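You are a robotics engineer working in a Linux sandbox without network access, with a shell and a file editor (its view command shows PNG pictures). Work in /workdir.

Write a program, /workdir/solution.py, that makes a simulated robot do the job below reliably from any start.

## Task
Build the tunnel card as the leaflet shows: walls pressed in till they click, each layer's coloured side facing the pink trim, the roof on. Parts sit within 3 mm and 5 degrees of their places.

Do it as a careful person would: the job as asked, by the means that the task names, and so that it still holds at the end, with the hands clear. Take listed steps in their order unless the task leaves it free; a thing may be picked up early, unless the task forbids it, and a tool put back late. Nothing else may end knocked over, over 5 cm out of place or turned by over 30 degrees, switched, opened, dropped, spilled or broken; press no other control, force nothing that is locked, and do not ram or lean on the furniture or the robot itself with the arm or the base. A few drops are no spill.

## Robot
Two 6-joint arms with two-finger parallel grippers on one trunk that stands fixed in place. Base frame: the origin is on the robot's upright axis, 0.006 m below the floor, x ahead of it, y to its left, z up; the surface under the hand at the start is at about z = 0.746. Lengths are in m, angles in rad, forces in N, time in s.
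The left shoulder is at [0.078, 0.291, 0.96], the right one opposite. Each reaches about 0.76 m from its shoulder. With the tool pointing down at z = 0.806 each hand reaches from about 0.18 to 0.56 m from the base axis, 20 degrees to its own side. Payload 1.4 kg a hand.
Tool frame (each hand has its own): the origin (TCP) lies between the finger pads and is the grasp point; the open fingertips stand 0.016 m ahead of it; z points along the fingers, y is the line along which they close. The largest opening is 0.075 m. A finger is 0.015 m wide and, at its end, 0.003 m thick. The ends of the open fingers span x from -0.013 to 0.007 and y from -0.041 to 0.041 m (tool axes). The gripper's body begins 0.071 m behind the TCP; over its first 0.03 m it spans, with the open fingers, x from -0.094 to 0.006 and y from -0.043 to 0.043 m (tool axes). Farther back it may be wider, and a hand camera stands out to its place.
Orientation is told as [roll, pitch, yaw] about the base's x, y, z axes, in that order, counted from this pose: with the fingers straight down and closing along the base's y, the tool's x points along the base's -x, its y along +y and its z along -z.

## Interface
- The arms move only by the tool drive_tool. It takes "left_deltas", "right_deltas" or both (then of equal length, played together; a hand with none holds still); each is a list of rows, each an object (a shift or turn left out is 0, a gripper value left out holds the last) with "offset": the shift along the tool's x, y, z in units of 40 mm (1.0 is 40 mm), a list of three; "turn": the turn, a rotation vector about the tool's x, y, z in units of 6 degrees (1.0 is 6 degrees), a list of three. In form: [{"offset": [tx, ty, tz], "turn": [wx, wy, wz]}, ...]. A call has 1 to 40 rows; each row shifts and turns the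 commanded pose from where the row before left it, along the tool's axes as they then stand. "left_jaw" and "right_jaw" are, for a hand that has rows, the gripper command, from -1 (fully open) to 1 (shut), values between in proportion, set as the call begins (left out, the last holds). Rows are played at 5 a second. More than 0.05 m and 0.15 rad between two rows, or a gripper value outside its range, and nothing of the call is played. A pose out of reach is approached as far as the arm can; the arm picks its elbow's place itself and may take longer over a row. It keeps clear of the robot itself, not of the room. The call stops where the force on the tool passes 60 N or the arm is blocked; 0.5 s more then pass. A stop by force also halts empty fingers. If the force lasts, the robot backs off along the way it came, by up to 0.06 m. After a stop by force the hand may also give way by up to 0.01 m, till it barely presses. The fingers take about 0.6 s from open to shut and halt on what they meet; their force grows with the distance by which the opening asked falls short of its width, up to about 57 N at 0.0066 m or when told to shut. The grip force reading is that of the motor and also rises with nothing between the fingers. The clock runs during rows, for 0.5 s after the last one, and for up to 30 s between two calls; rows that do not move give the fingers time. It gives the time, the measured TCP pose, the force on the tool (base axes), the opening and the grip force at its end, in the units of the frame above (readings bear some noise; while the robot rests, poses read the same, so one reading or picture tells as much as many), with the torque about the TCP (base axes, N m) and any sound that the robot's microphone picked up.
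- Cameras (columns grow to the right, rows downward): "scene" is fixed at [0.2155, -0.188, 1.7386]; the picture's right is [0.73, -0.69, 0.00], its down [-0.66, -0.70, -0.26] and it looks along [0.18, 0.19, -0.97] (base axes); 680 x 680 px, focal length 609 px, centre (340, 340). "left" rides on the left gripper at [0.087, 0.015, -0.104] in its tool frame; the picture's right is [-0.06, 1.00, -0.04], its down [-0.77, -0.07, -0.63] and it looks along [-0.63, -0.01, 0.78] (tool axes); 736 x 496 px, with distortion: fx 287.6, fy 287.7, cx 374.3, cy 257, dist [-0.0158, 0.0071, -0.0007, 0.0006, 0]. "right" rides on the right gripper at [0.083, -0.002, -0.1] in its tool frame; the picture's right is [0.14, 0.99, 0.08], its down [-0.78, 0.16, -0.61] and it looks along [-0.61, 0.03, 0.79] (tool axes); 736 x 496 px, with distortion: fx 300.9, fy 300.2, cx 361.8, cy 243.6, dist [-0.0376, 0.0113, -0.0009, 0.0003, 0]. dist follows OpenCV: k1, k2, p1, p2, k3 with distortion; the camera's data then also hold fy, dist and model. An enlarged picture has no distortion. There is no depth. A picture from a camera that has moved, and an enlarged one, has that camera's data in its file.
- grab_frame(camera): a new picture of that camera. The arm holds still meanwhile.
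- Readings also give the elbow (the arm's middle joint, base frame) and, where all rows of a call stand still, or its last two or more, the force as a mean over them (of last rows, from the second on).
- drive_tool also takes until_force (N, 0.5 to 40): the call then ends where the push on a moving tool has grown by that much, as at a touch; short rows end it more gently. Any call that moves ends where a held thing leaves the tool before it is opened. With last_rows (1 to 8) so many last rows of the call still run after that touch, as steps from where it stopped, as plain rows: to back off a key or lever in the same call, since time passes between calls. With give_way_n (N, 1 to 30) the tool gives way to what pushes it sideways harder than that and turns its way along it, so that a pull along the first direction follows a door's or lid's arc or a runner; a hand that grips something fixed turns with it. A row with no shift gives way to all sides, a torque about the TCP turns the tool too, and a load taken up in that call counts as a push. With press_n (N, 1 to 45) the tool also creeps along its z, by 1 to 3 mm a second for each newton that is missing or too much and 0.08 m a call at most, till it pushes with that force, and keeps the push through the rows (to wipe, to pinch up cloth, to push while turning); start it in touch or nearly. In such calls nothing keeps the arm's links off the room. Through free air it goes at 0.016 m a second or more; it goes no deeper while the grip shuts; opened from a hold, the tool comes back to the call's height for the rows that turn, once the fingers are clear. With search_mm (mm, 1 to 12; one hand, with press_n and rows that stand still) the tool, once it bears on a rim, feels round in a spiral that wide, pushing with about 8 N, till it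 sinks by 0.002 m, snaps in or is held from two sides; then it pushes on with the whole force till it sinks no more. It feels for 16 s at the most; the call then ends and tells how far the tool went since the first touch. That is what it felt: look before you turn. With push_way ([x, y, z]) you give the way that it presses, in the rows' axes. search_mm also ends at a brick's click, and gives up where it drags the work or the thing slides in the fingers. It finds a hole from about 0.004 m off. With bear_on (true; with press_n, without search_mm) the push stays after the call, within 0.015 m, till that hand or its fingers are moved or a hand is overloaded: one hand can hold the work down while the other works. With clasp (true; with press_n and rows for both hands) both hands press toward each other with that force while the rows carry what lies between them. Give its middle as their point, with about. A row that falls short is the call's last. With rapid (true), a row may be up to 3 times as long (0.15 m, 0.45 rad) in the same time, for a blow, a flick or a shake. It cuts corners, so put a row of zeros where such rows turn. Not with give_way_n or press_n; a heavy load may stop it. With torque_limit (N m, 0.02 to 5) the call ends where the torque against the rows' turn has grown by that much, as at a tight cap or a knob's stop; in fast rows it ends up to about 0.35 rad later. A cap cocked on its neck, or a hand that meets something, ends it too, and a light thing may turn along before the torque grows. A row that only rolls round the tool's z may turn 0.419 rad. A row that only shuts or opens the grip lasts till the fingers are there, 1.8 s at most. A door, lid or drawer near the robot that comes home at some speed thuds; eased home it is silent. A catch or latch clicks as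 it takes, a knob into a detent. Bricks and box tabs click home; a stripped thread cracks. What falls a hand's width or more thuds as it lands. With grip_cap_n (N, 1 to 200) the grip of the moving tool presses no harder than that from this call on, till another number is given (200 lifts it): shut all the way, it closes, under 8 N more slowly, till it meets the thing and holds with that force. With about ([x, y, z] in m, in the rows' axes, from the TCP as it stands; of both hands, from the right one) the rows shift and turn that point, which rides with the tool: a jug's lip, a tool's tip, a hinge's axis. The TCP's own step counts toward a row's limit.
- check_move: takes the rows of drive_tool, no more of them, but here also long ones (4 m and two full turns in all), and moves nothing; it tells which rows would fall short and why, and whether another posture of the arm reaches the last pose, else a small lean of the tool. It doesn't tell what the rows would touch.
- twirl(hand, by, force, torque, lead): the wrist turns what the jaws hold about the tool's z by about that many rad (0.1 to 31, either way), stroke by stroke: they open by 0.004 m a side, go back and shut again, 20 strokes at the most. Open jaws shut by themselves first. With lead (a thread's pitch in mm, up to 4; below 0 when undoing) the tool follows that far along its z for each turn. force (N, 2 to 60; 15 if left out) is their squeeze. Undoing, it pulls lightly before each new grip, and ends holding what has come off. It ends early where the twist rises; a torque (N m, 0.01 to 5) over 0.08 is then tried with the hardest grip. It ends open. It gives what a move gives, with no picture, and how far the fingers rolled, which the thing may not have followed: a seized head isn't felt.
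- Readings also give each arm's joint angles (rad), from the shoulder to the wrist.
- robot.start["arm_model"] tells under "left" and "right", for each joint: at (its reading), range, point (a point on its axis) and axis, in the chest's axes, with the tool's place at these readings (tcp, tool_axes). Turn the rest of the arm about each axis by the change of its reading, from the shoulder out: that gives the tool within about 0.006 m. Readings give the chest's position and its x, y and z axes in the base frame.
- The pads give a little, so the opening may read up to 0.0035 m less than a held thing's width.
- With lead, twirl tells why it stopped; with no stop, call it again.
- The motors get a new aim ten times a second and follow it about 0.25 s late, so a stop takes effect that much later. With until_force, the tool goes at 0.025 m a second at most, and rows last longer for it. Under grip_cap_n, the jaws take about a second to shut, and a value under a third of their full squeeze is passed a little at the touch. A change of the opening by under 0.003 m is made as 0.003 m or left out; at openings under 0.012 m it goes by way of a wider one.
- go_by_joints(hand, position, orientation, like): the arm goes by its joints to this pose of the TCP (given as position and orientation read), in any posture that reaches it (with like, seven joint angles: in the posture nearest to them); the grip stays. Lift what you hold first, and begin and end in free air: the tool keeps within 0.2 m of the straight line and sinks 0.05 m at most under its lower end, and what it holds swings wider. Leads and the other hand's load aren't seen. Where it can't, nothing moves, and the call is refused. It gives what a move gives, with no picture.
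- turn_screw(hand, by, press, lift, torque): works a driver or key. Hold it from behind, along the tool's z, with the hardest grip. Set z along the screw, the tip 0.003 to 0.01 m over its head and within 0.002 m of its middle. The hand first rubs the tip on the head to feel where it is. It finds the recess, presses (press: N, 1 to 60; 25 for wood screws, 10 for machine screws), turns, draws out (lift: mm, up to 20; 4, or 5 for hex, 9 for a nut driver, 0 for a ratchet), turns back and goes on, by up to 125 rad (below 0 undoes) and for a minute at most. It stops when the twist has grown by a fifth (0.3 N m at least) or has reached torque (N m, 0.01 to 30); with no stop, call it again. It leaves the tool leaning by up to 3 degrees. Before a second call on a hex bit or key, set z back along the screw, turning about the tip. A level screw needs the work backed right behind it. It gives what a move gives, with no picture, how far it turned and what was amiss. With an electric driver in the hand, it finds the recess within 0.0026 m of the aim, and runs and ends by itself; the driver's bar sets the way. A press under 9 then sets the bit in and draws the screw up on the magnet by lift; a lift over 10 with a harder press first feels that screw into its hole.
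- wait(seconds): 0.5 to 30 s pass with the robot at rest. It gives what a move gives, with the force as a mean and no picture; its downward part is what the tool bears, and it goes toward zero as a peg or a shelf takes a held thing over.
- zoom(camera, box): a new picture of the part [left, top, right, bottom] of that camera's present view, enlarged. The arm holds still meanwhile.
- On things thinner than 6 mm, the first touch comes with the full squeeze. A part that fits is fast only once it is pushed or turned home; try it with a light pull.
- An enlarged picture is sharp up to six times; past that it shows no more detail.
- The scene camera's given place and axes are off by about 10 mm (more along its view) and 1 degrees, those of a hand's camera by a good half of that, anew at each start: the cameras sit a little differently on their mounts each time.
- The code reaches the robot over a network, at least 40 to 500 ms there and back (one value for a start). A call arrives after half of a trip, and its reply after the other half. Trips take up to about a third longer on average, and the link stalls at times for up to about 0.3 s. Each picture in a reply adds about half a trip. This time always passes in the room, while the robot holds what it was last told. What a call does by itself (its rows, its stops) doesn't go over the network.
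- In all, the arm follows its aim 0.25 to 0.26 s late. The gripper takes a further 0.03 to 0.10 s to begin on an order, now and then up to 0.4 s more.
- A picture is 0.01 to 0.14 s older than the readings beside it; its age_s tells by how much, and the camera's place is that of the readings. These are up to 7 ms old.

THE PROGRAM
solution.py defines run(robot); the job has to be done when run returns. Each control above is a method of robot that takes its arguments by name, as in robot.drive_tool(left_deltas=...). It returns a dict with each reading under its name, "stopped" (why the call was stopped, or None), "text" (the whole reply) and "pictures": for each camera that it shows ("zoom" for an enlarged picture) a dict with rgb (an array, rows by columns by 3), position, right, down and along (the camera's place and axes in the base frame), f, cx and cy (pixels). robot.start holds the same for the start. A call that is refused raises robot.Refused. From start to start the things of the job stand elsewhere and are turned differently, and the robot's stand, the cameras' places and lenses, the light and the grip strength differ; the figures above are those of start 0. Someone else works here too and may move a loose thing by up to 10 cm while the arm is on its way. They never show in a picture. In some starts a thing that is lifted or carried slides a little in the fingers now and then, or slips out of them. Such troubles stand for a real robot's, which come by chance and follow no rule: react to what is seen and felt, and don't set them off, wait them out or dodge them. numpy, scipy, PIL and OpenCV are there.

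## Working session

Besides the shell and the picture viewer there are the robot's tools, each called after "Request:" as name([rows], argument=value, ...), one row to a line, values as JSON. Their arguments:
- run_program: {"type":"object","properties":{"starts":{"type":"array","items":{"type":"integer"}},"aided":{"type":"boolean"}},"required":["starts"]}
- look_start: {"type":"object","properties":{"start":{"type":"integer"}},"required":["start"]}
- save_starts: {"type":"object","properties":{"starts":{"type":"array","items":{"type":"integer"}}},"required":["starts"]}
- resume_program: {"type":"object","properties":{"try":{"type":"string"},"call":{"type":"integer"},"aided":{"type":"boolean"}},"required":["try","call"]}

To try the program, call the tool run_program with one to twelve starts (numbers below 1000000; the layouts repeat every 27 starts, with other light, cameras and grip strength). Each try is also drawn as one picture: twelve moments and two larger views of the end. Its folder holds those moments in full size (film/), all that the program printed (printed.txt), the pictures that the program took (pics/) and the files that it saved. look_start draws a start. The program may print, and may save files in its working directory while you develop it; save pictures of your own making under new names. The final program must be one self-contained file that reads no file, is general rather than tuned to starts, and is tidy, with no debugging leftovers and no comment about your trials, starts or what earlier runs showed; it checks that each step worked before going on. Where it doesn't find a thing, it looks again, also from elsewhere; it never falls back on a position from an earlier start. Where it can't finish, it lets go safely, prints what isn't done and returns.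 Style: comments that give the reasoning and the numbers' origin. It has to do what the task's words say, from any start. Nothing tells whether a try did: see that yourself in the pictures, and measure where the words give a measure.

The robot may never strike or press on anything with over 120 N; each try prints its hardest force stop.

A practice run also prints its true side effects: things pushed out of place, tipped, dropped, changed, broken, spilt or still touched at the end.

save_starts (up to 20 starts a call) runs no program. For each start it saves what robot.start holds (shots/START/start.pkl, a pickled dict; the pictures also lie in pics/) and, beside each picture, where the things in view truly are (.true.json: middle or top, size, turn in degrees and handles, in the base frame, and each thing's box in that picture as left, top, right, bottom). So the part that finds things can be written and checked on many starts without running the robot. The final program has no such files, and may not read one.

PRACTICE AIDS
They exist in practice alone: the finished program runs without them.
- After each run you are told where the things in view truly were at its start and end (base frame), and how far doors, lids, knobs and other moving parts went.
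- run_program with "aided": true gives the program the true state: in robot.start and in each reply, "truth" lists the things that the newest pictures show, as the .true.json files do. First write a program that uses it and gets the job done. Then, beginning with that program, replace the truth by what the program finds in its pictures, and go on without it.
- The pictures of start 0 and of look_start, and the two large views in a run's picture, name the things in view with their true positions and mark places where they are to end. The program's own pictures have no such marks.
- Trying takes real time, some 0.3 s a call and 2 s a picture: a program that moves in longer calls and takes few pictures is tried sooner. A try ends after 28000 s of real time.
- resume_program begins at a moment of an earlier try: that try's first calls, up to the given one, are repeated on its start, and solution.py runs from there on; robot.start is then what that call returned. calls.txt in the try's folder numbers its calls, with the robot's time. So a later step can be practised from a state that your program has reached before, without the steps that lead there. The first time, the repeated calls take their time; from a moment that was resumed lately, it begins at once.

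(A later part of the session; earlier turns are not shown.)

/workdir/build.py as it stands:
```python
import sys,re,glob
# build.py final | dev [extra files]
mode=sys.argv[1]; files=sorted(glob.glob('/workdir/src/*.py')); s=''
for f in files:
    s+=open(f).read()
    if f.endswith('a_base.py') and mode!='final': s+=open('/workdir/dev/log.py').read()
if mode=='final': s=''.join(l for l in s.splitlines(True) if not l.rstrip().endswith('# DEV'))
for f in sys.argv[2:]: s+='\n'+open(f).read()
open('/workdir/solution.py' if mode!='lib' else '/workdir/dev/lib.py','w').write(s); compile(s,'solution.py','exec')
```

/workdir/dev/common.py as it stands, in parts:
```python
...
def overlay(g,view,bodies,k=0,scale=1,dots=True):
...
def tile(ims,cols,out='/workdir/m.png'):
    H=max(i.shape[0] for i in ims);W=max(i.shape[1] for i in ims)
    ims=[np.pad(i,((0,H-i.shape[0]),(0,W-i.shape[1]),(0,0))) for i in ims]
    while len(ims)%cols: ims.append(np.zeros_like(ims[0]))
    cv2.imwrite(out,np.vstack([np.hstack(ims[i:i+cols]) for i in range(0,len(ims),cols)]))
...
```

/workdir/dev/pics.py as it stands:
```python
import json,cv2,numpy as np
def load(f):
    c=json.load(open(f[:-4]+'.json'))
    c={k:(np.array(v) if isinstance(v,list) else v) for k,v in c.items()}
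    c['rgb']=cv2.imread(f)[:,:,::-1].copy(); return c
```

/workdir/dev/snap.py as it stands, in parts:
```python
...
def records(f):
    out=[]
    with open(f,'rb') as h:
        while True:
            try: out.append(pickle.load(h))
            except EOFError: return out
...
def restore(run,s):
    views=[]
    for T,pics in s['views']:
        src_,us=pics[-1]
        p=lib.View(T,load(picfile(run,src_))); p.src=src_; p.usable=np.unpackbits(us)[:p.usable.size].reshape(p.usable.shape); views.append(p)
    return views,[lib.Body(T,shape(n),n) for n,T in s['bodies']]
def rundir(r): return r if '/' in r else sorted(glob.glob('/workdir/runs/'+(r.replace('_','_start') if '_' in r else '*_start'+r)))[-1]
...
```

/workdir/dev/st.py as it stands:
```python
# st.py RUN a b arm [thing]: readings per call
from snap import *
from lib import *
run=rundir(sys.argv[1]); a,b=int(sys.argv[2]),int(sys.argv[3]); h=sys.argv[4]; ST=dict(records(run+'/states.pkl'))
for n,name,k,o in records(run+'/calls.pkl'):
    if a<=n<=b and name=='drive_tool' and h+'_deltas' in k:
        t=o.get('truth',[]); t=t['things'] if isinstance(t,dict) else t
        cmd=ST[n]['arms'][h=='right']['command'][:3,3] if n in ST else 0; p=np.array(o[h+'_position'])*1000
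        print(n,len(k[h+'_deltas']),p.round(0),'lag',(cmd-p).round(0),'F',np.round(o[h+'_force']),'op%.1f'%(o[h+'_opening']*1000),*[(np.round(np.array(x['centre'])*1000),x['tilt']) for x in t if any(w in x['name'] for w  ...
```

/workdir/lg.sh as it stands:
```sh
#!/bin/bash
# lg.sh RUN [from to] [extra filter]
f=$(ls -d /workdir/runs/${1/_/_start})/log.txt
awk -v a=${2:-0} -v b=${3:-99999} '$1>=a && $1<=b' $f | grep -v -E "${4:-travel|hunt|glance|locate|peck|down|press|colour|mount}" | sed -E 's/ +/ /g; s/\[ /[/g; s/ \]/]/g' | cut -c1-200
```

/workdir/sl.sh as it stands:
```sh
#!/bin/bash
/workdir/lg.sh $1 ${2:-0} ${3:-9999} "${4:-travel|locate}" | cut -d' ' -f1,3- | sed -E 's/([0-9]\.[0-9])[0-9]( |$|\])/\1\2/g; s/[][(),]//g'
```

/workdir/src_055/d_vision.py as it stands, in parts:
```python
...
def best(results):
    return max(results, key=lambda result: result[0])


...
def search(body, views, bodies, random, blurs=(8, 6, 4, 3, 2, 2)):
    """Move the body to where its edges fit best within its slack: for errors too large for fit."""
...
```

```bash
cd /workdir && cat dev/snap.py; cat dev/log.py
```

```text
# snap.py RUN [index|tag ...] [-k picture] : overlays of snapshots
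import sys; sys.path.insert(0,'/workdir/dev')
from common import *
import subprocess
subprocess.run(['python3','/workdir/build.py','lib'])
import lib; g=vars(lib)
def records(f):
    out=[]
    with open(f,'rb') as h:
        while True:
            try: out.append(pickle.load(h))
            except EOFError: return out
_sh={}
def shape(n):
    if n not in _sh:
        _sh[n]=lib.board_shape() if n=='board' else lib.base_shape() if n=='base' else lib.wall_shape() if 'wall' in n else lib.roof_shape() if 'roof' in n else lib.layer_shape(None if 'orange' in n else 'oval' if 'cream' in n else 'frame')
    return _sh[n]
_map={}
def picfile(run,src_):
    if run not in _map:
        calls=[c[0] for c in records(run+'/calls.pkl') if c[1] in ('grab_frame','zoom')]
        files=sorted(glob.glob(run+'/pics/*.png'),key=lambda f:int(f.split('/')[-1].split('_')[0]))
        _map[run]=dict(zip(calls[::-1],files[::-1]))
    return _map[run][int(src_.split('_')[0])]
def restore(run,s):
    views=[]
    for T,pics in s['views']:
        src_,us=pics[-1]
        p=lib.View(T,load(picfile(run,src_))); p.src=src_; p.usable=np.unpackbits(us)[:p.usable.size].reshape(p.usable.shape); views.append(p)
    return views,[lib.Body(T,shape(n),n) for n,T in s['bodies']]
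def rundir(r): return r if '/' in r else sorted(glob.glob('/workdir/runs/'+(r.replace('_','_start') if '_' in r else '*_start'+r)))[-1]
if __name__=='__main__':
    import argparse
    ap=argparse.ArgumentParser(); ap.add_argument('run'); ap.add_argument('idx',nargs='*',type=int); ap.add_argument('-k',type=int,default=-1); ap.add_argument('-s',type=float,default=1); ap.add_argument('-c',type=int,default=2); ap.add_argument('-v',type=int,nargs='*'); ap.add_argument('-raw',action='store_true')
    a=ap.parse_args(); run=rundir(a.run); S=records(run+'/snaps.pkl')
    if not a.idx: print([(i,s['tag'],s['call']) for i,s in enumerate(S)]); sys.exit()
    ims=[]
    for i in a.idx:
        views,bodies=restore(run,S[i])
        for j,v in enumerate(views):
            if a.v and j not in a.v: continue
            im=overlay(g,v,[] if a.raw else bodies,a.k,a.s*736/v.size[0]); cv2.putText(im,f"{i} {S[i]['tag']} {v.src}",(5,15),0,0.5,(0,255,255),1); ims.append(im)
    tile(ims,min(a.c,len(ims)))
import pickle, time, traceback
np.set_printoptions(precision=2, suppress=True, linewidth=250)
DEV = dict(calls=0, t=0.0, n=0)
def LOG(*a):
    with open('log.txt', 'a') as f:
        print('%d %.0fs' % (DEV['calls'], DEV['t']), *[round(float(x), 3) if isinstance(x, (float, np.floating)) else x for x in a], file=f)
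def SIX(T): return step_between(np.eye(4), T) / [1, 1, 1, DEG, DEG, DEG]
def SNAP(tag, views, bodies):
    DEV['n'] += 1
    with open('snaps.pkl', 'ab') as f:
        pickle.dump(dict(tag=tag, call=DEV['calls'], views=[(v.T, [(v.src, np.packbits(v.usable))]) for v in views], bodies=[(b.name, b.T) for b in bodies]), f)
class Spy:
    def __init__(s, robot): s.r = robot; s.start = robot.start; s.Refused = robot.Refused
    def __getattr__(s, name):
        def call(**k):
            if 'cell' in DEV:
                with open('states.pkl', 'ab') as f: pickle.dump((DEV['calls'], STATE(DEV['cell'])), f)
            DEV['calls'] += 1
            o = getattr(s.r, name)(**k)
            DEV['t'] = o.get('time', DEV['t'])
            for c, d in o.get('pictures', {}).items(): d['src'] = '%03d_%s' % (DEV['calls'], c)
            if name not in ('zoom', 'grab_frame'):
                extra = [l for l in o['text'].split('\n') if not l.startswith(('time', 'left_', 'right_', 'chest', 'left joints', 'right joints'))]
                if extra or o['stopped']: LOG('  TEXT', extra, o['stopped'])
            with open('calls.pkl', 'ab') as f: pickle.dump((DEV['calls'], name, k, {a: b for a, b in o.items() if a != 'pictures'}), f)
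            return o
        return call
def GR(G): return '(%.0f %.0f %.0f|t%.0f to%.0f%s)' % (*G[:3, 3], np.degrees(np.arccos(np.clip(-G[2, 2], -1, 1))), np.degrees(np.arctan2(-G[1, 0], -G[0, 0])), ' flip' if G[2, 0] > 0.01 else '')
def STATE(cell):
    return dict(stand=cell.stand, scale=cell.scale, base=cell.base.T, sight=[(a.name, q, T) for a, q, T in cell.sightings],
                arms=[dict({k: getattr(a, k) for k in ('mount', 'command', 'errors', 'rest', 'grip')}, grasp=a.grasp and tuple(a.grasp), held=a.held and a.held.name) for a in cell.arms],
                parts=[(p.kind, p.name, p.T, p.place, p.placed, p.clicked, p.arm and p.arm.name) for p in cell.parts])
def RESTORE(cell, s):
    cell.stand, cell.scale, cell.base.T = s['stand'], s['scale'], s['base']; cell.parts = []
    cell.sightings = [(cell.arms[a == 'right'], q, T) for a, q, T in s['sight']]
    for kind, name, T, place, placed, *more in s['parts']:
        p = Part(kind, name, (0, 0, 0), place[:3, 3]); p.T, p.placed = T, placed; cell.parts.append(p)
        if more: p.clicked, p.arm = more[0], more[1] and cell.arms[more[1] == 'right']
        if kind == 'layer': p.shape, p.colour = [(layer_shape(l[1]), l[2]) for l in LAYERS if l[0] in name][0]
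    for a, d in zip(cell.arms, s['arms']):
        vars(a).update(d); a.held = next((p for p in cell.parts if p.name == d['held']), None)
        if a.held: a.held.arm = a
        a.grasp = Grasp(*d['grasp']) if d.get('grasp') else Grasp(inverse(a.grip), d['width'], 0) if d.get('width') else None
```

```bash
cd /workdir/dev && python3 snap.py 055_89 | tr ')' '\n' | grep cream | head -8
```

```text
, (37, 'there cream layer', 292
, (38, 'watch cream layer', 300
, (39, 'watch cream layer', 302
, (40, 'watch cream layer', 305
, (41, 'watch cream layer', 321
, (42, 'watch cream layer', 325
, (43, 'watch cream layer', 331
, (44, 'watch cream layer', 334
```

```bash
cd /workdir/dev && python3 snap.py 055_89 38 39 -raw
```

```text
(no output)
```

View /workdir/m.png

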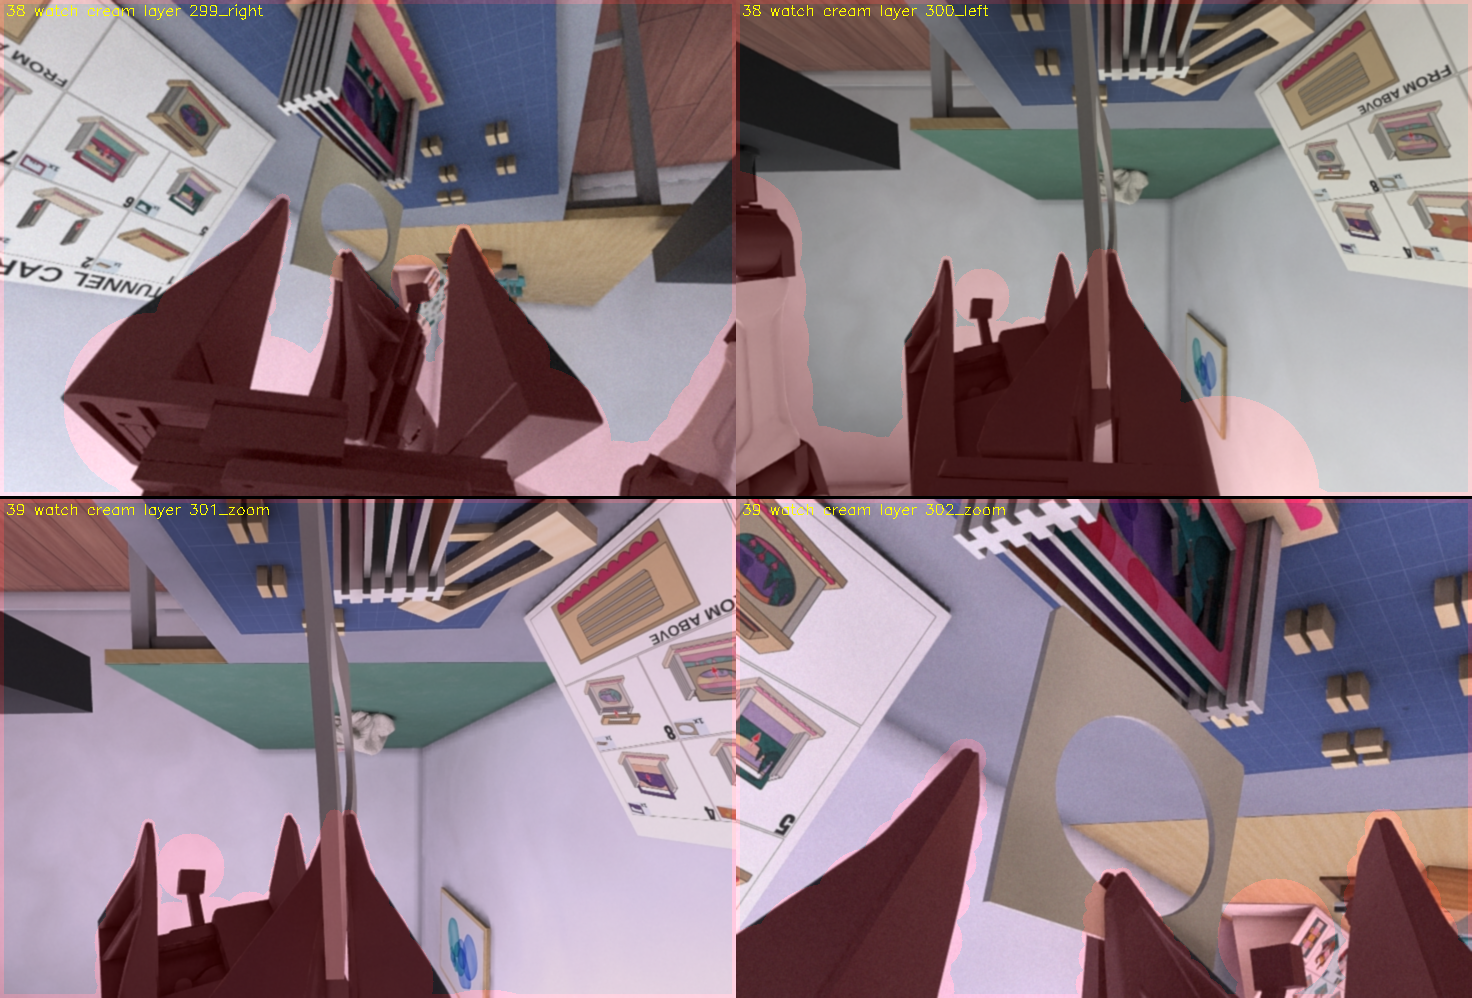

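```bash
cd /workdir/dev && python3 st.py 055_89 290 305 left cream | cut -c1-220; python3 snap.py 055_89 37 40 -c 2
```

```text
291 8 [474.  92. 879.] lag [-2. -1.  1.] F [-8. -1.  1.] op23.1 (array([468.,  68., 798.]), 3)
293 8 [466.  64. 834.] lag [ 2.  2. -1.] F [-4.  0.  1.] op23.1 (array([468.,  68., 798.]), 3)
294 2 [468.  66. 833.] lag [ 2.  2. -1.] F [-4.  0.  1.] op23.1 (array([468.,  68., 798.]), 3)
295 4 [469.  66. 833.] lag [ 1.  2. -2.] F [-6.  0.  1.] op2.3 (array([468.,  68., 798.]), 4)
296 6 [468.  66. 860.] lag [1. 0. 1.] F [ 0. -2. -2.] op2.3 (array([468.,  68., 823.]), 0)
297 20 [ 464. -123.  975.] lag [ 1.  2. -3.] F [-8.  5. -2.] op2.3 (array([ 462., -122.,  937.]), 3)
303 6 [ 466. -122.  951.] lag [ 0. -0. -0.] F [-6.  4. -1.] op2.3 (array([ 463., -121.,  914.]), 4)
```

View /workdir/m.png

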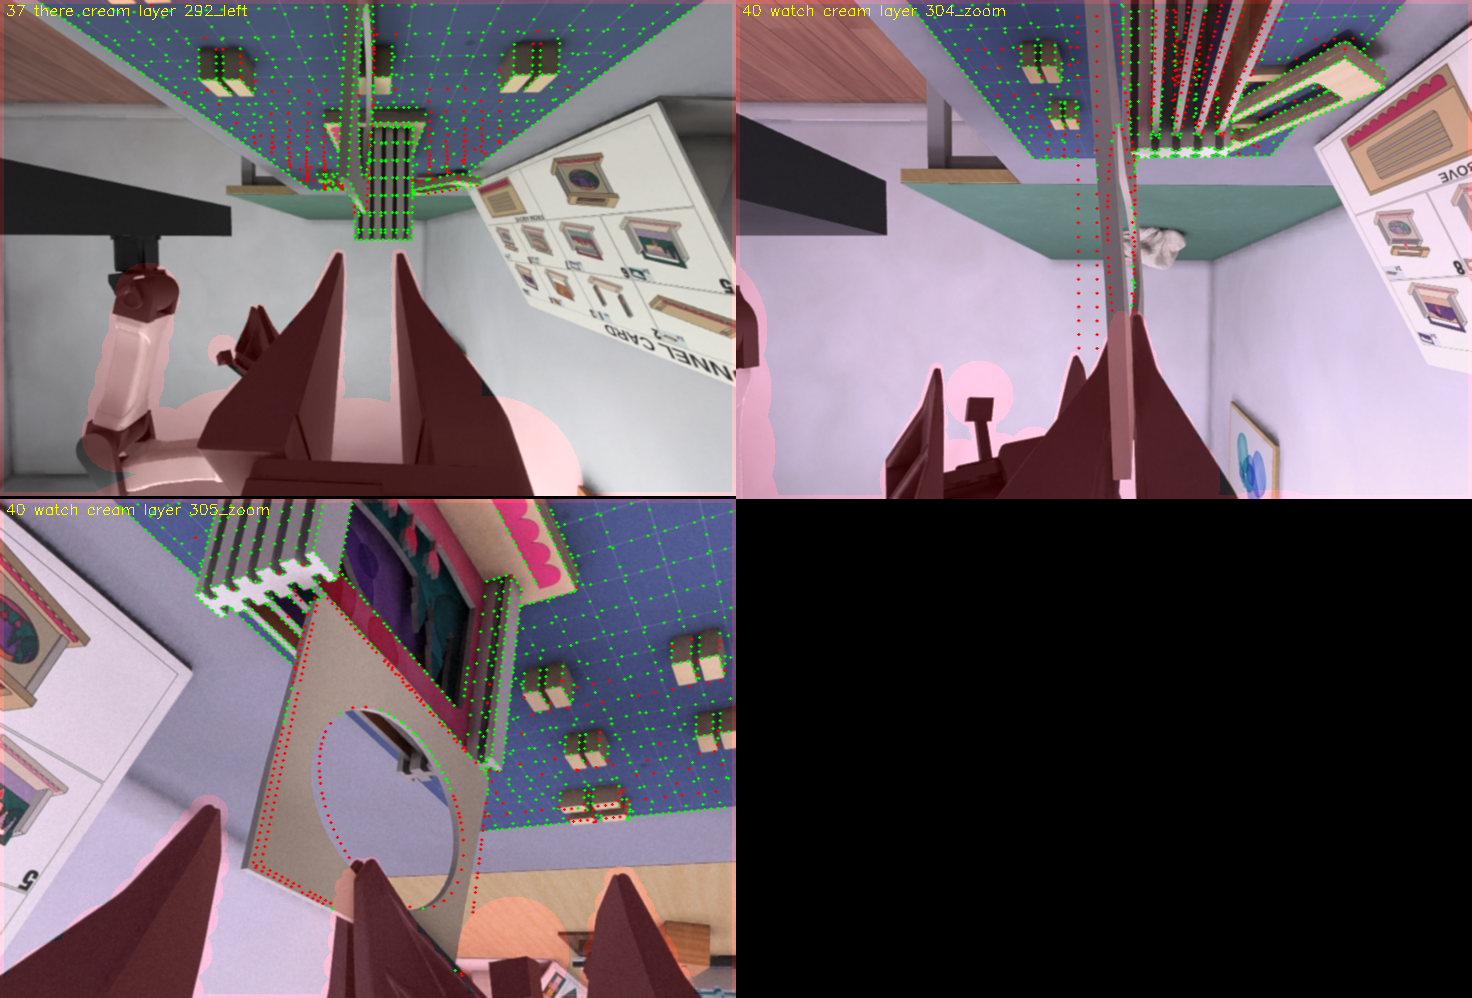

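```bash
cd /workdir && cat > dev/t11.py <<'E'
import sys,glob,re
for run in sys.argv[1:]:
  for d in sorted(glob.glob('/workdir/runs/%s_start*'%run)):
    out=[]; first=None; lean=None; flat=None
    for l in open(d+'/log.txt'):
        m=re.match(r'(\d+) \d+s +(\w+) (.*)',l)
        if not m: continue
        c,k,r=m.groups()
        if k=='plan': first=True; best=(0,0); tilt=re.search(r'\|t(\d+)',r).group(1); phase='take'
        if k=='closed': phase='held'
        if k=='locate' and 'layer' in r:
            a=re.findall(r'\[([^\]]*)\]',r); s=max(map(float,a[0].split())); flat=s
            if first and phase=='take': best=max(best,(s,float(a[1].split()[4])))
        if k=='watch' and 'layer' in r and first:
            first=False; out.append('%s t%s l%.0f %.2f'%(r[:3],tilt,best[1],flat))
    print(d[-12:],' | '.join(out))
E
python3 dev/t11.py 047 055
```

```text
/047_start54 ora t42 l2 0.84 | pur t66 l0 0.86 | tea t42 l-0 0.84 | pin t34 l-0 0.86 | cre t42 l-0 0.84
/047_start62 ora t30 l0 0.91 | pur t66 l-0 0.83 | tea t42 l-0 0.84 | pin t34 l-0 0.89 | cre t66 l0 0.83
/047_start65 ora t42 l-0 0.89 | pur t34 l0 0.86 | tea t26 l-0 0.91 | pin t42 l0 0.93 | cre t26 l2 0.83
/047_start66 ora t34 l-3 0.88 | pur t66 l-0 0.82 | tea t42 l-0 0.91 | pin t26 l-0 0.83 | cre t42 l-3 0.87
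/047_start68 ora t30 l2 0.80 | pur t66 l-3 0.73 | tea t42 l-0 0.82 | pin t14 l-3 0.78 | cre t58 l-3 0.86
/047_start70 ora t38 l2 0.84 | pur t74 l-3 0.77 | tea t42 l-3 0.85 | pin t22 l-2 0.74 | cre t58 l-3 0.83
/047_start72 ora t58 l-2 0.84 | pur t42 l-3 0.78 | tea t34 l-3 0.84 | pin t58 l0 0.83 | cre t26 l-3 0.78
/047_start74 ora t66 l0 0.87 | pur t58 l0 0.94 | tea t50 l-0 0.82 | pin t22 l0 0.84 | cre t50 l3 0.89
/047_start75 ora t2 l-3 0.90 | pur t58 l4 0.90
/047_start76 ora t14 l0 0.72 | pur t58 l-0 0.69 | tea t26 l-0 0.83 | pin t2 l0 0.82 | cre t58 l-0 0.86
/047_start78 ora t50 l-3 0.91 | pur t58 l-3 0.84 | tea t50 l-3 0.90
/047_start80 ora t50 l0 0.90 | pur t42 l0 0.83 | tea t42 l-0 0.86 | pin t58 l0 0.90 | cre t34 l2 0.81
055_start101 ora t30 l-0 0.92 | pur t58 l-0 0.76 | tea t50 l0 0.84 | pin t22 l0 0.81 | cre t50 l3 0.90
055_start102 ora t2 l-3 0.86 | pur t58 l0 0.93 | tea t18 l-0 0.90 | pin t2 l0 0.79 | cre t26 l-2 0.91
055_start103 ora t14 l0 0.92 | pur t66 l-0 0.88 | tea t26 l0 0.92 | pin t6 l0 0.86 | cre t26 l-0 0.64
055_start105 ora t50 l-3 0.88 | pur t58 l-3 0.93 | tea t50 l-0 0.92 | pin t42 l-3 0.88 | cre t50 l-3 0.92
055_start107 ora t50 l2 0.89 | pur t50 l0 0.83 | tea t42 l0 0.80 | pin t58 l-0 0.90 | cre t34 l-0 0.81
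/055_start84 ora t22 l0 0.84 | pur t50 l0 0.83 | tea t42 l-0 0.74 | pin t26 l0 0.81 | cre t42 l0 0.87
/055_start89 ora t30 l0 0.89 | pur t58 l-3 0.86 | tea t34 l-3 0.85 | pin t26 l-2 0.84 | cre t58 l-3 0.51
/055_start90 ora t50 l-3 0.83 | pur t50 l0 0.75 | tea t42 l-0 0.76 | pin t38 l0 0.74 | cre t42 l-3 0.81
/055_start92 ora t42 l0 0.88 | pur t34 l0 0.83 | tea t26 l-0 0.81 | tea t58 l2 0.84 | pin t42 l0 0.90 | cre t18 l2 0.85
/055_start95 ora t30 l2 0.85 | pur t58 l-3 0.86 | tea t42 l-3 0.82 | pin t14 l0 0.61 | cre t58 l-3 0.90
/055_start97 ora t38 l2 0.86 | pur t66 l-3 0.75 | tea t50 l-3 0.80 | pin t22 l-2 0.74 | cre t66 l-3 0.85
/055_start99 ora t50 l-2 0.85 | pur t42 l1 0.90 | tea t34 l0 0.78 | pin t58 l-3 0.87 | cre t26 l-3 0.82
```

```bash
cd /workdir/dev && cat common.py | head -60; for r in 055_92 055_101 055_103 055_99 047_68; do echo $r; python3 snap.py $r | tr ')' '\n' | grep -E "watch.*layer" | grep -E " (147|167|212|313|290|324|344)$"; done
```

```text
import sys,glob,pickle,json,re,time
sys.path.insert(0,'/workdir/dev')
import numpy as np, cv2
np.set_printoptions(precision=2,suppress=True,linewidth=200)
from pics import load
def src(g,*names):
    for n in names: exec(compile(open('/workdir/'+n).read(),n,'exec'),g)
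def overlay(g,view,bodies,k=0,scale=1,dots=True):
    pic=view; im=np.clip(pic.rgb[:,:,::-1],0,255).astype(np.uint8).copy()
    im[pic.usable==0,2]=np.minimum(im[pic.usable==0,2].astype(int)+40,255)
    im=cv2.resize(im,None,fx=scale,fy=scale,interpolation=cv2.INTER_CUBIC if scale>1 else cv2.INTER_AREA)
    for b in bodies:
        pts=g['edge_points'](b,view,bodies)
        if not len(pts[0]): continue
        uv=pic.project(g['carry'](g['inverse'](view.T)@b.T,pts[0])); sh,cl=g['find_edges'](pic,uv,pts[1],b.shape.edges[pts[2],12],1.5)
        for p,s,c in zip(uv,sh,cl):
            cv2.circle(im,tuple(np.int32(((p+.5)*scale-.5)*16)),14,(0,255,0) if abs(s)<1 and c>.3 else (0,0,255),-1,cv2.LINE_AA,4)
    return im
def tile(ims,cols,out='/workdir/m.png'):
    H=max(i.shape[0] for i in ims);W=max(i.shape[1] for i in ims)
    ims=[np.pad(i,((0,H-i.shape[0]),(0,W-i.shape[1]),(0,0))) for i in ims]
    while len(ims)%cols: ims.append(np.zeros_like(ims[0]))
    cv2.imwrite(out,np.vstack([np.hstack(ims[i:i+cols]) for i in range(0,len(ims),cols)]))
def setup(g):
    src(g,'src/a_base.py','src/b_shapes.py','dev/dims.py','src/d_vision.py','dev/help.py')
055_92
, (24, 'watch purple layer', 147
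, (26, 'watch purple layer', 167
055_101
, (34, 'watch pink layer', 212
055_103
, (29, 'watch teal layer', 212
, (38, 'watch pink layer', 313
055_99
, (37, 'watch pink layer', 290
, (42, 'watch cream layer', 324
047_68
, (39, 'watch pink layer', 313
, (40, 'watch pink layer', 324
, (42, 'watch pink layer', 344
```

```bash
cd /workdir/dev && cat > t12.py <<'E'
from snap import *
ims=[]
for r,i in (('055_92',24),('055_101',34),('055_103',38),('055_99',37)):
    run=rundir(r); S=records(run+'/snaps.pkl'); views,bodies=restore(run,S[i])
    for v in views:
        im=overlay(g,v,[],0,736/v.size[0]); cv2.putText(im,f"{r} {S[i]['tag']} {v.src}",(5,15),0,0.5,(0,255,255),1); ims.append(im)
tile(ims,2)
E
python3 t12.py
```

```text
(no output)
```

View /workdir/m.png

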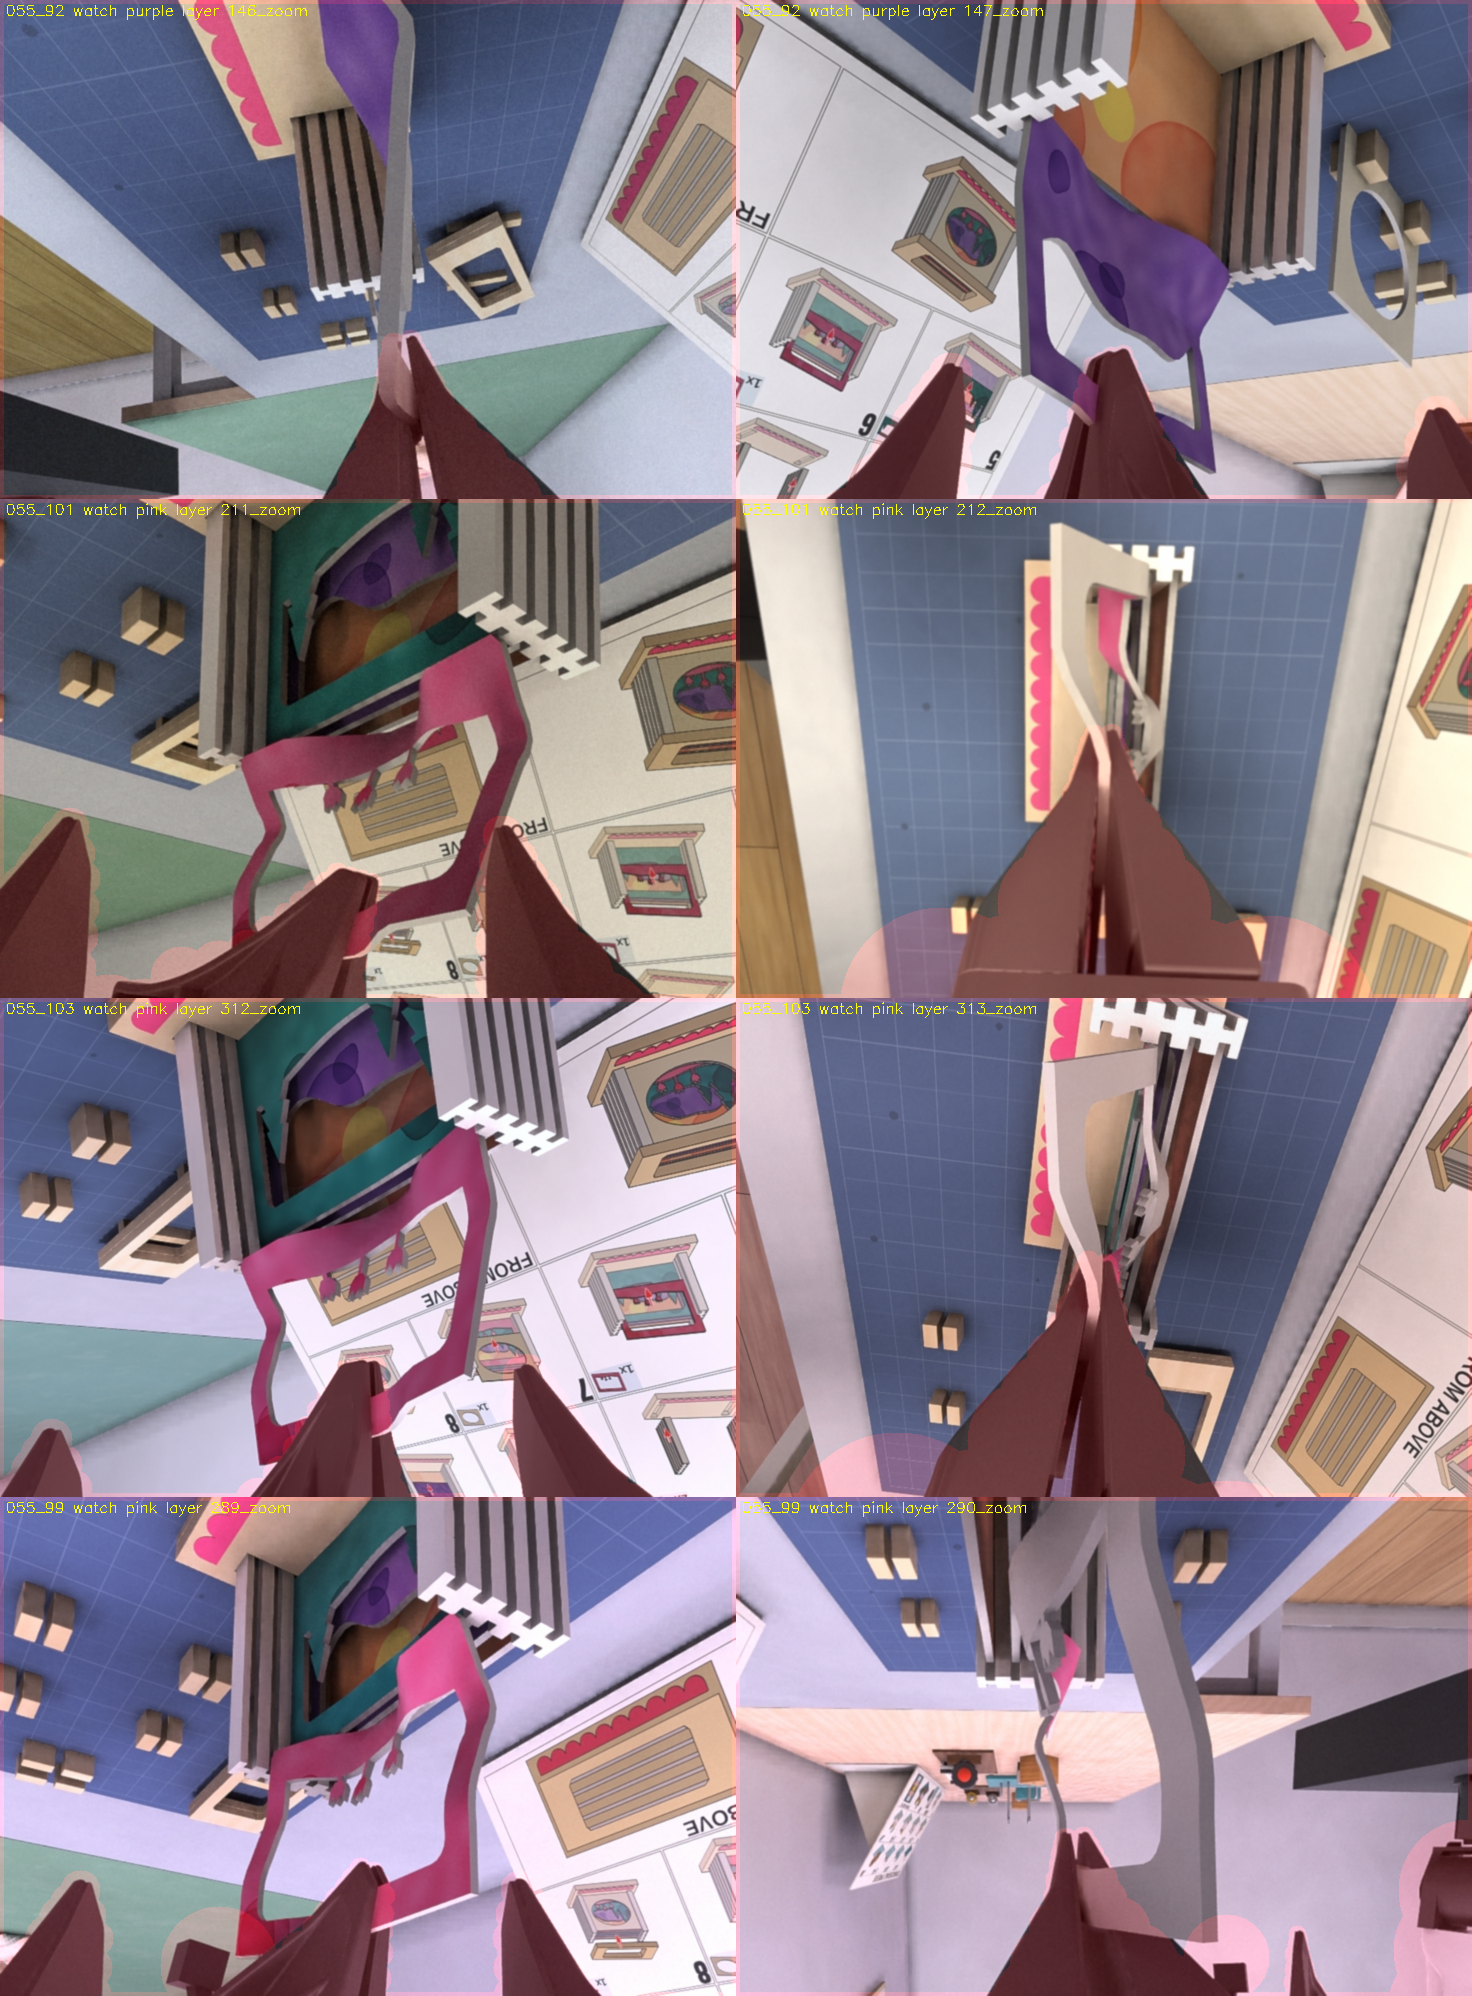

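```bash
cd /workdir && for a in "055_92 134 147" "055_101 196 212" "055_103 298 313" "055_99 275 290"; do echo == $a; ./sl.sh $a "travel|locate|glance" | cut -c1-120; done
```

```text
== 055_92 134 147
134 watch purple layer 0.7 1.1 -1.6 30.7 -0. -0.6 -0.2 slid 0.4 -1.6 2.8 0.0 -0.4 0.0 base -0.3 -0.1 0.0
137 watch purple layer 0.949 -1.2 0.9 4.9 0.2 0.4 0.0 slid 0.3 -0.2 -0.7 -0.0 -0.3 0.0 base -0.3 -0.2 0.1
138 peck 4.3 -0.7 0.4 4.3 0.1 0.3 0.0 2.3 -1.3 2.3
139 peck 2.7 0.1 0.0 0.6 -0.0 0.1 -0.0 6.6 -3.3 1.2
140 peck 1.1 -1.0 -0.9 -1.0 0.1 0.0 -0.2 7.4 -2.8 1.3
141 peck -0.5 -0.3 -1.0 -2.5 -0.0 -0.0 -0.2 8.3 -2.5 2.5
142 peck -2.1 0.6 -0.5 -3. -0.0 -0.2 -0.1 9.5 -4.1 2.5
143 peck -3.7 0.7 -0.8 -4.2 -0.1 -0.3 -0.0 7.5 -2.7 3.6
144 peck -5.3 1.3 -1.6 -5.1 -0.2 -0.5 -0.1 6.9 -2.4 3.1
145 peck -6.9 1.7 -1.8 -6.8 -0.4 -0.6 -0.0 8.0 -3.1 3.1
147 watch purple layer 0.321 -0.0 2.0 -10.6 2.9 0.5 0.3 slid -1.9 3.8 -3.8 3.4 0.8 0.4 base -0.3 -0.2 0.0
== 055_101 196 212
197 watch pink layer 0.752 -1.0 -0.7 30.2 0.0 0.2 -0.4 slid 0.0 0.6 0.6 -0.1 -0.1 0.0 base -1.0 -1.3 0.0
200 watch pink layer 0.901 -1.4 -1.4 7.0 0.0 0.4 -0.5 slid 0.1 -0.6 -0.4 0.0 -0.1 0.0 base -1.0 -1.4 -0.1
201 peck 3.7 0.3 -0.4 3.7 0.1 -0.0 -0.0 2.0 0.3 1.3
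202 peck 2.4 0.3 0.1 2.4 -0.0 -0.1 0.0 -8.2 -2.2 -1.2
203 peck 2.0 0.2 0.2 2.0 -0.0 -0.1 0.0 1.6 -0.6 0.8
204 peck 0.4 -0.6 -0.4 -1.0 0.0 -0.0 -0.0 7.1 1.7 2.6
205 peck -1.2 0.0 0.1 -1.3 0.1 -0.1 -0.0 8.8 1.0 3.2
206 peck -2.8 0.2 0.2 -2.8 0.3 -0.1 -0.0 6.3 0.9 3.3
207 peck -4.4 0.5 0.4 -3.1 0.2 -0.1 0.1 -1.8 -1.0 1.8
208 peck -6.0 0.4 0.6 -4.0 0.2 -0.1 0.2 0.0 -0.9 3.1
209 peck -7.6 0.8 0.2 -5.1 0.2 -0.0 0.2 0.8 -0.4 3.2
210 peck -9.2 0.6 -0.4 -8.3 0.2 -0.0 0.2 3.6 0.4 2.4
212 watch pink layer 0.2 1.0 0.6 1.6 2.6 0.4 -0.9 slid -0.1 1.3 9.8 2.3 0.5 -0.7 base -1.1 -1.1 -0.1
== 055_103 298 313
298 watch pink layer 0.921 -1.9 -0.6 6.1 -0.2 0.5 0.1 slid 0.7 0.0 -0.3 0.1 -0.5 -0.0 base 18.0 2.6 -3.0
299 peck 3.7 -0.2 -0.1 3.6 0.0 0.3 0.1 8.1 2.8 1.8
300 peck 1.7 -0.3 -0.0 1.7 0.0 0.2 0.1 8.2 2.7 1.2
301 peck 2.1 -0.2 0.3 2.1 0.2 -0.1 -0.1 8.5 2.7 0.6
302 peck 3.6 0.5 0.8 3.5 -0.0 -0.4 0.0 -5.0 -1.5 -0.3
303 peck 1.4 0.6 -0.2 1.4 -0.0 -0.1 -0.1 -8.5 -1.3 -2.7
304 peck 1.4 0.7 -0.3 1.4 -0.0 -0.1 -0.1 -6.3 -0.9 -2.3
305 peck 1.5 1.9 1.1 1.5 0.0 -0.1 -0.0 -9.0 -2.3 -1.6
306 peck 1.5 -1.4 -0.9 -1.2 -0.2 0.6 -0.1 6.9 1.1 1.2
307 peck -0.1 -0.9 0.2 -1.7 -0.1 0.3 0.0 10.4 2.9 2.1
308 peck -1.7 -0.3 -0.2 -3.0 -0.0 0.1 -0.0 8.7 2.7 3.3
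309 peck -3.3 -0.7 0.0 -3.5 -0.1 0.1 -0.0 9.0 3.0 4.1
310 peck -4.9 -0.7 -0.3 -5.2 -0.0 0.1 -0.0 6.1 2.3 3.8
311 peck -6.5 -1.1 -0.1 -7.0 -0.1 0.1 -0.0 7.2 1.6 3.1
313 watch pink layer 0.339 -0.9 0.2 -0.1 0.1 0.0 -0.6 slid 0.5 0.3 6.9 0.3 -0.6 -0.4 base 18.1 2.8 -2.9
== 055_99 275 290
275 watch pink layer 0.937 -1.7 -0.7 7.8 -0.1 0.0 0.1 slid -0.2 0.4 0.6 -0.2 0.0 0.1 base -0.0 -0.5 -0.3
276 peck 5.8 -0.7 -0.6 5.8 -0.1 0. 0.1 -4.2 -2.0 1.1
277 peck 4.0 -0.4 0.2 1.1 -0.0 0.0 -0.0 7.0 3.9 1.5
278 peck 4.0 -0.8 0.3 0.9 -0.0 0.1 -0. 0.2 -0.8 -0.8
279 peck 4.0 -0.3 -0.1 1.1 -0.0 0.1 -0.0 -3.1 -1.3 -1.0
280 peck 2.4 2.1 0.7 0.8 0.1 -0.3 -0.1 -0.5 0.2 0.0
281 peck 1.6 0.7 0.9 1.6 0.1 -0.2 -0.1 -8.9 -3.7 -1.2
282 peck 2.2 1.0 0.1 2.2 0.1 -0.1 -0.1 0.8 0.2 1.7
283 peck 2.1 1.0 -0.0 2.1 0.0 -0.1 -0.1 -1.0 0.3 0.3
284 peck 0.5 -0.4 -1.3 0.1 -0.2 0.3 0.1 -8.0 -2.5 -0.9
285 peck -1.1 -0.9 -1.3 -0.9 -0.3 0.4 0.0 -5.0 -2.2 0.6
286 peck -2.7 -0.2 -1.2 -1.1 -0.2 0.3 0.1 -0.1 0.1 3.1
287 peck -4.3 1.6 1.3 -4.9 0.0 -0.4 0.2 7.7 2.3 1.8
288 peck -5.9 1.1 1.1 -6.0 0.2 -0.4 0.2 3.1 1.0 0.4
290 watch pink layer 0.4 2.3 0.2 -6.1 0.4 -0.4 -0.5 slid -0.0 -0.1 -0.0 0.2 -0. -0.5 base -0.3 0.4 -0.1
```

```bash
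cd /workdir; ls dev
```

```text
aik.py
common.py
crop.py
dims.py
downs.py
e.py
e1.py
e2.py
ed.py
exp_head.py
fake.py
fin.py
help.py
kin.py
lag.py
lib.py
log.py
m.png
pics.py
pk.py
plot.py
replay.py
resume.py
snap.py
st.py
stiff.py
stiff2.py
sum.py
t1.py
t10.py
t11.py
t12.py
t13.py
t14.py
t15.py
t16.py
t2.py
t3.py
t4.py
t5.py
t6.py
t7.py
t8.py
t9.py
tr.py
truth.py
x1.py
x2.py
x3.py
xh.py
xp.py
xq.py
```

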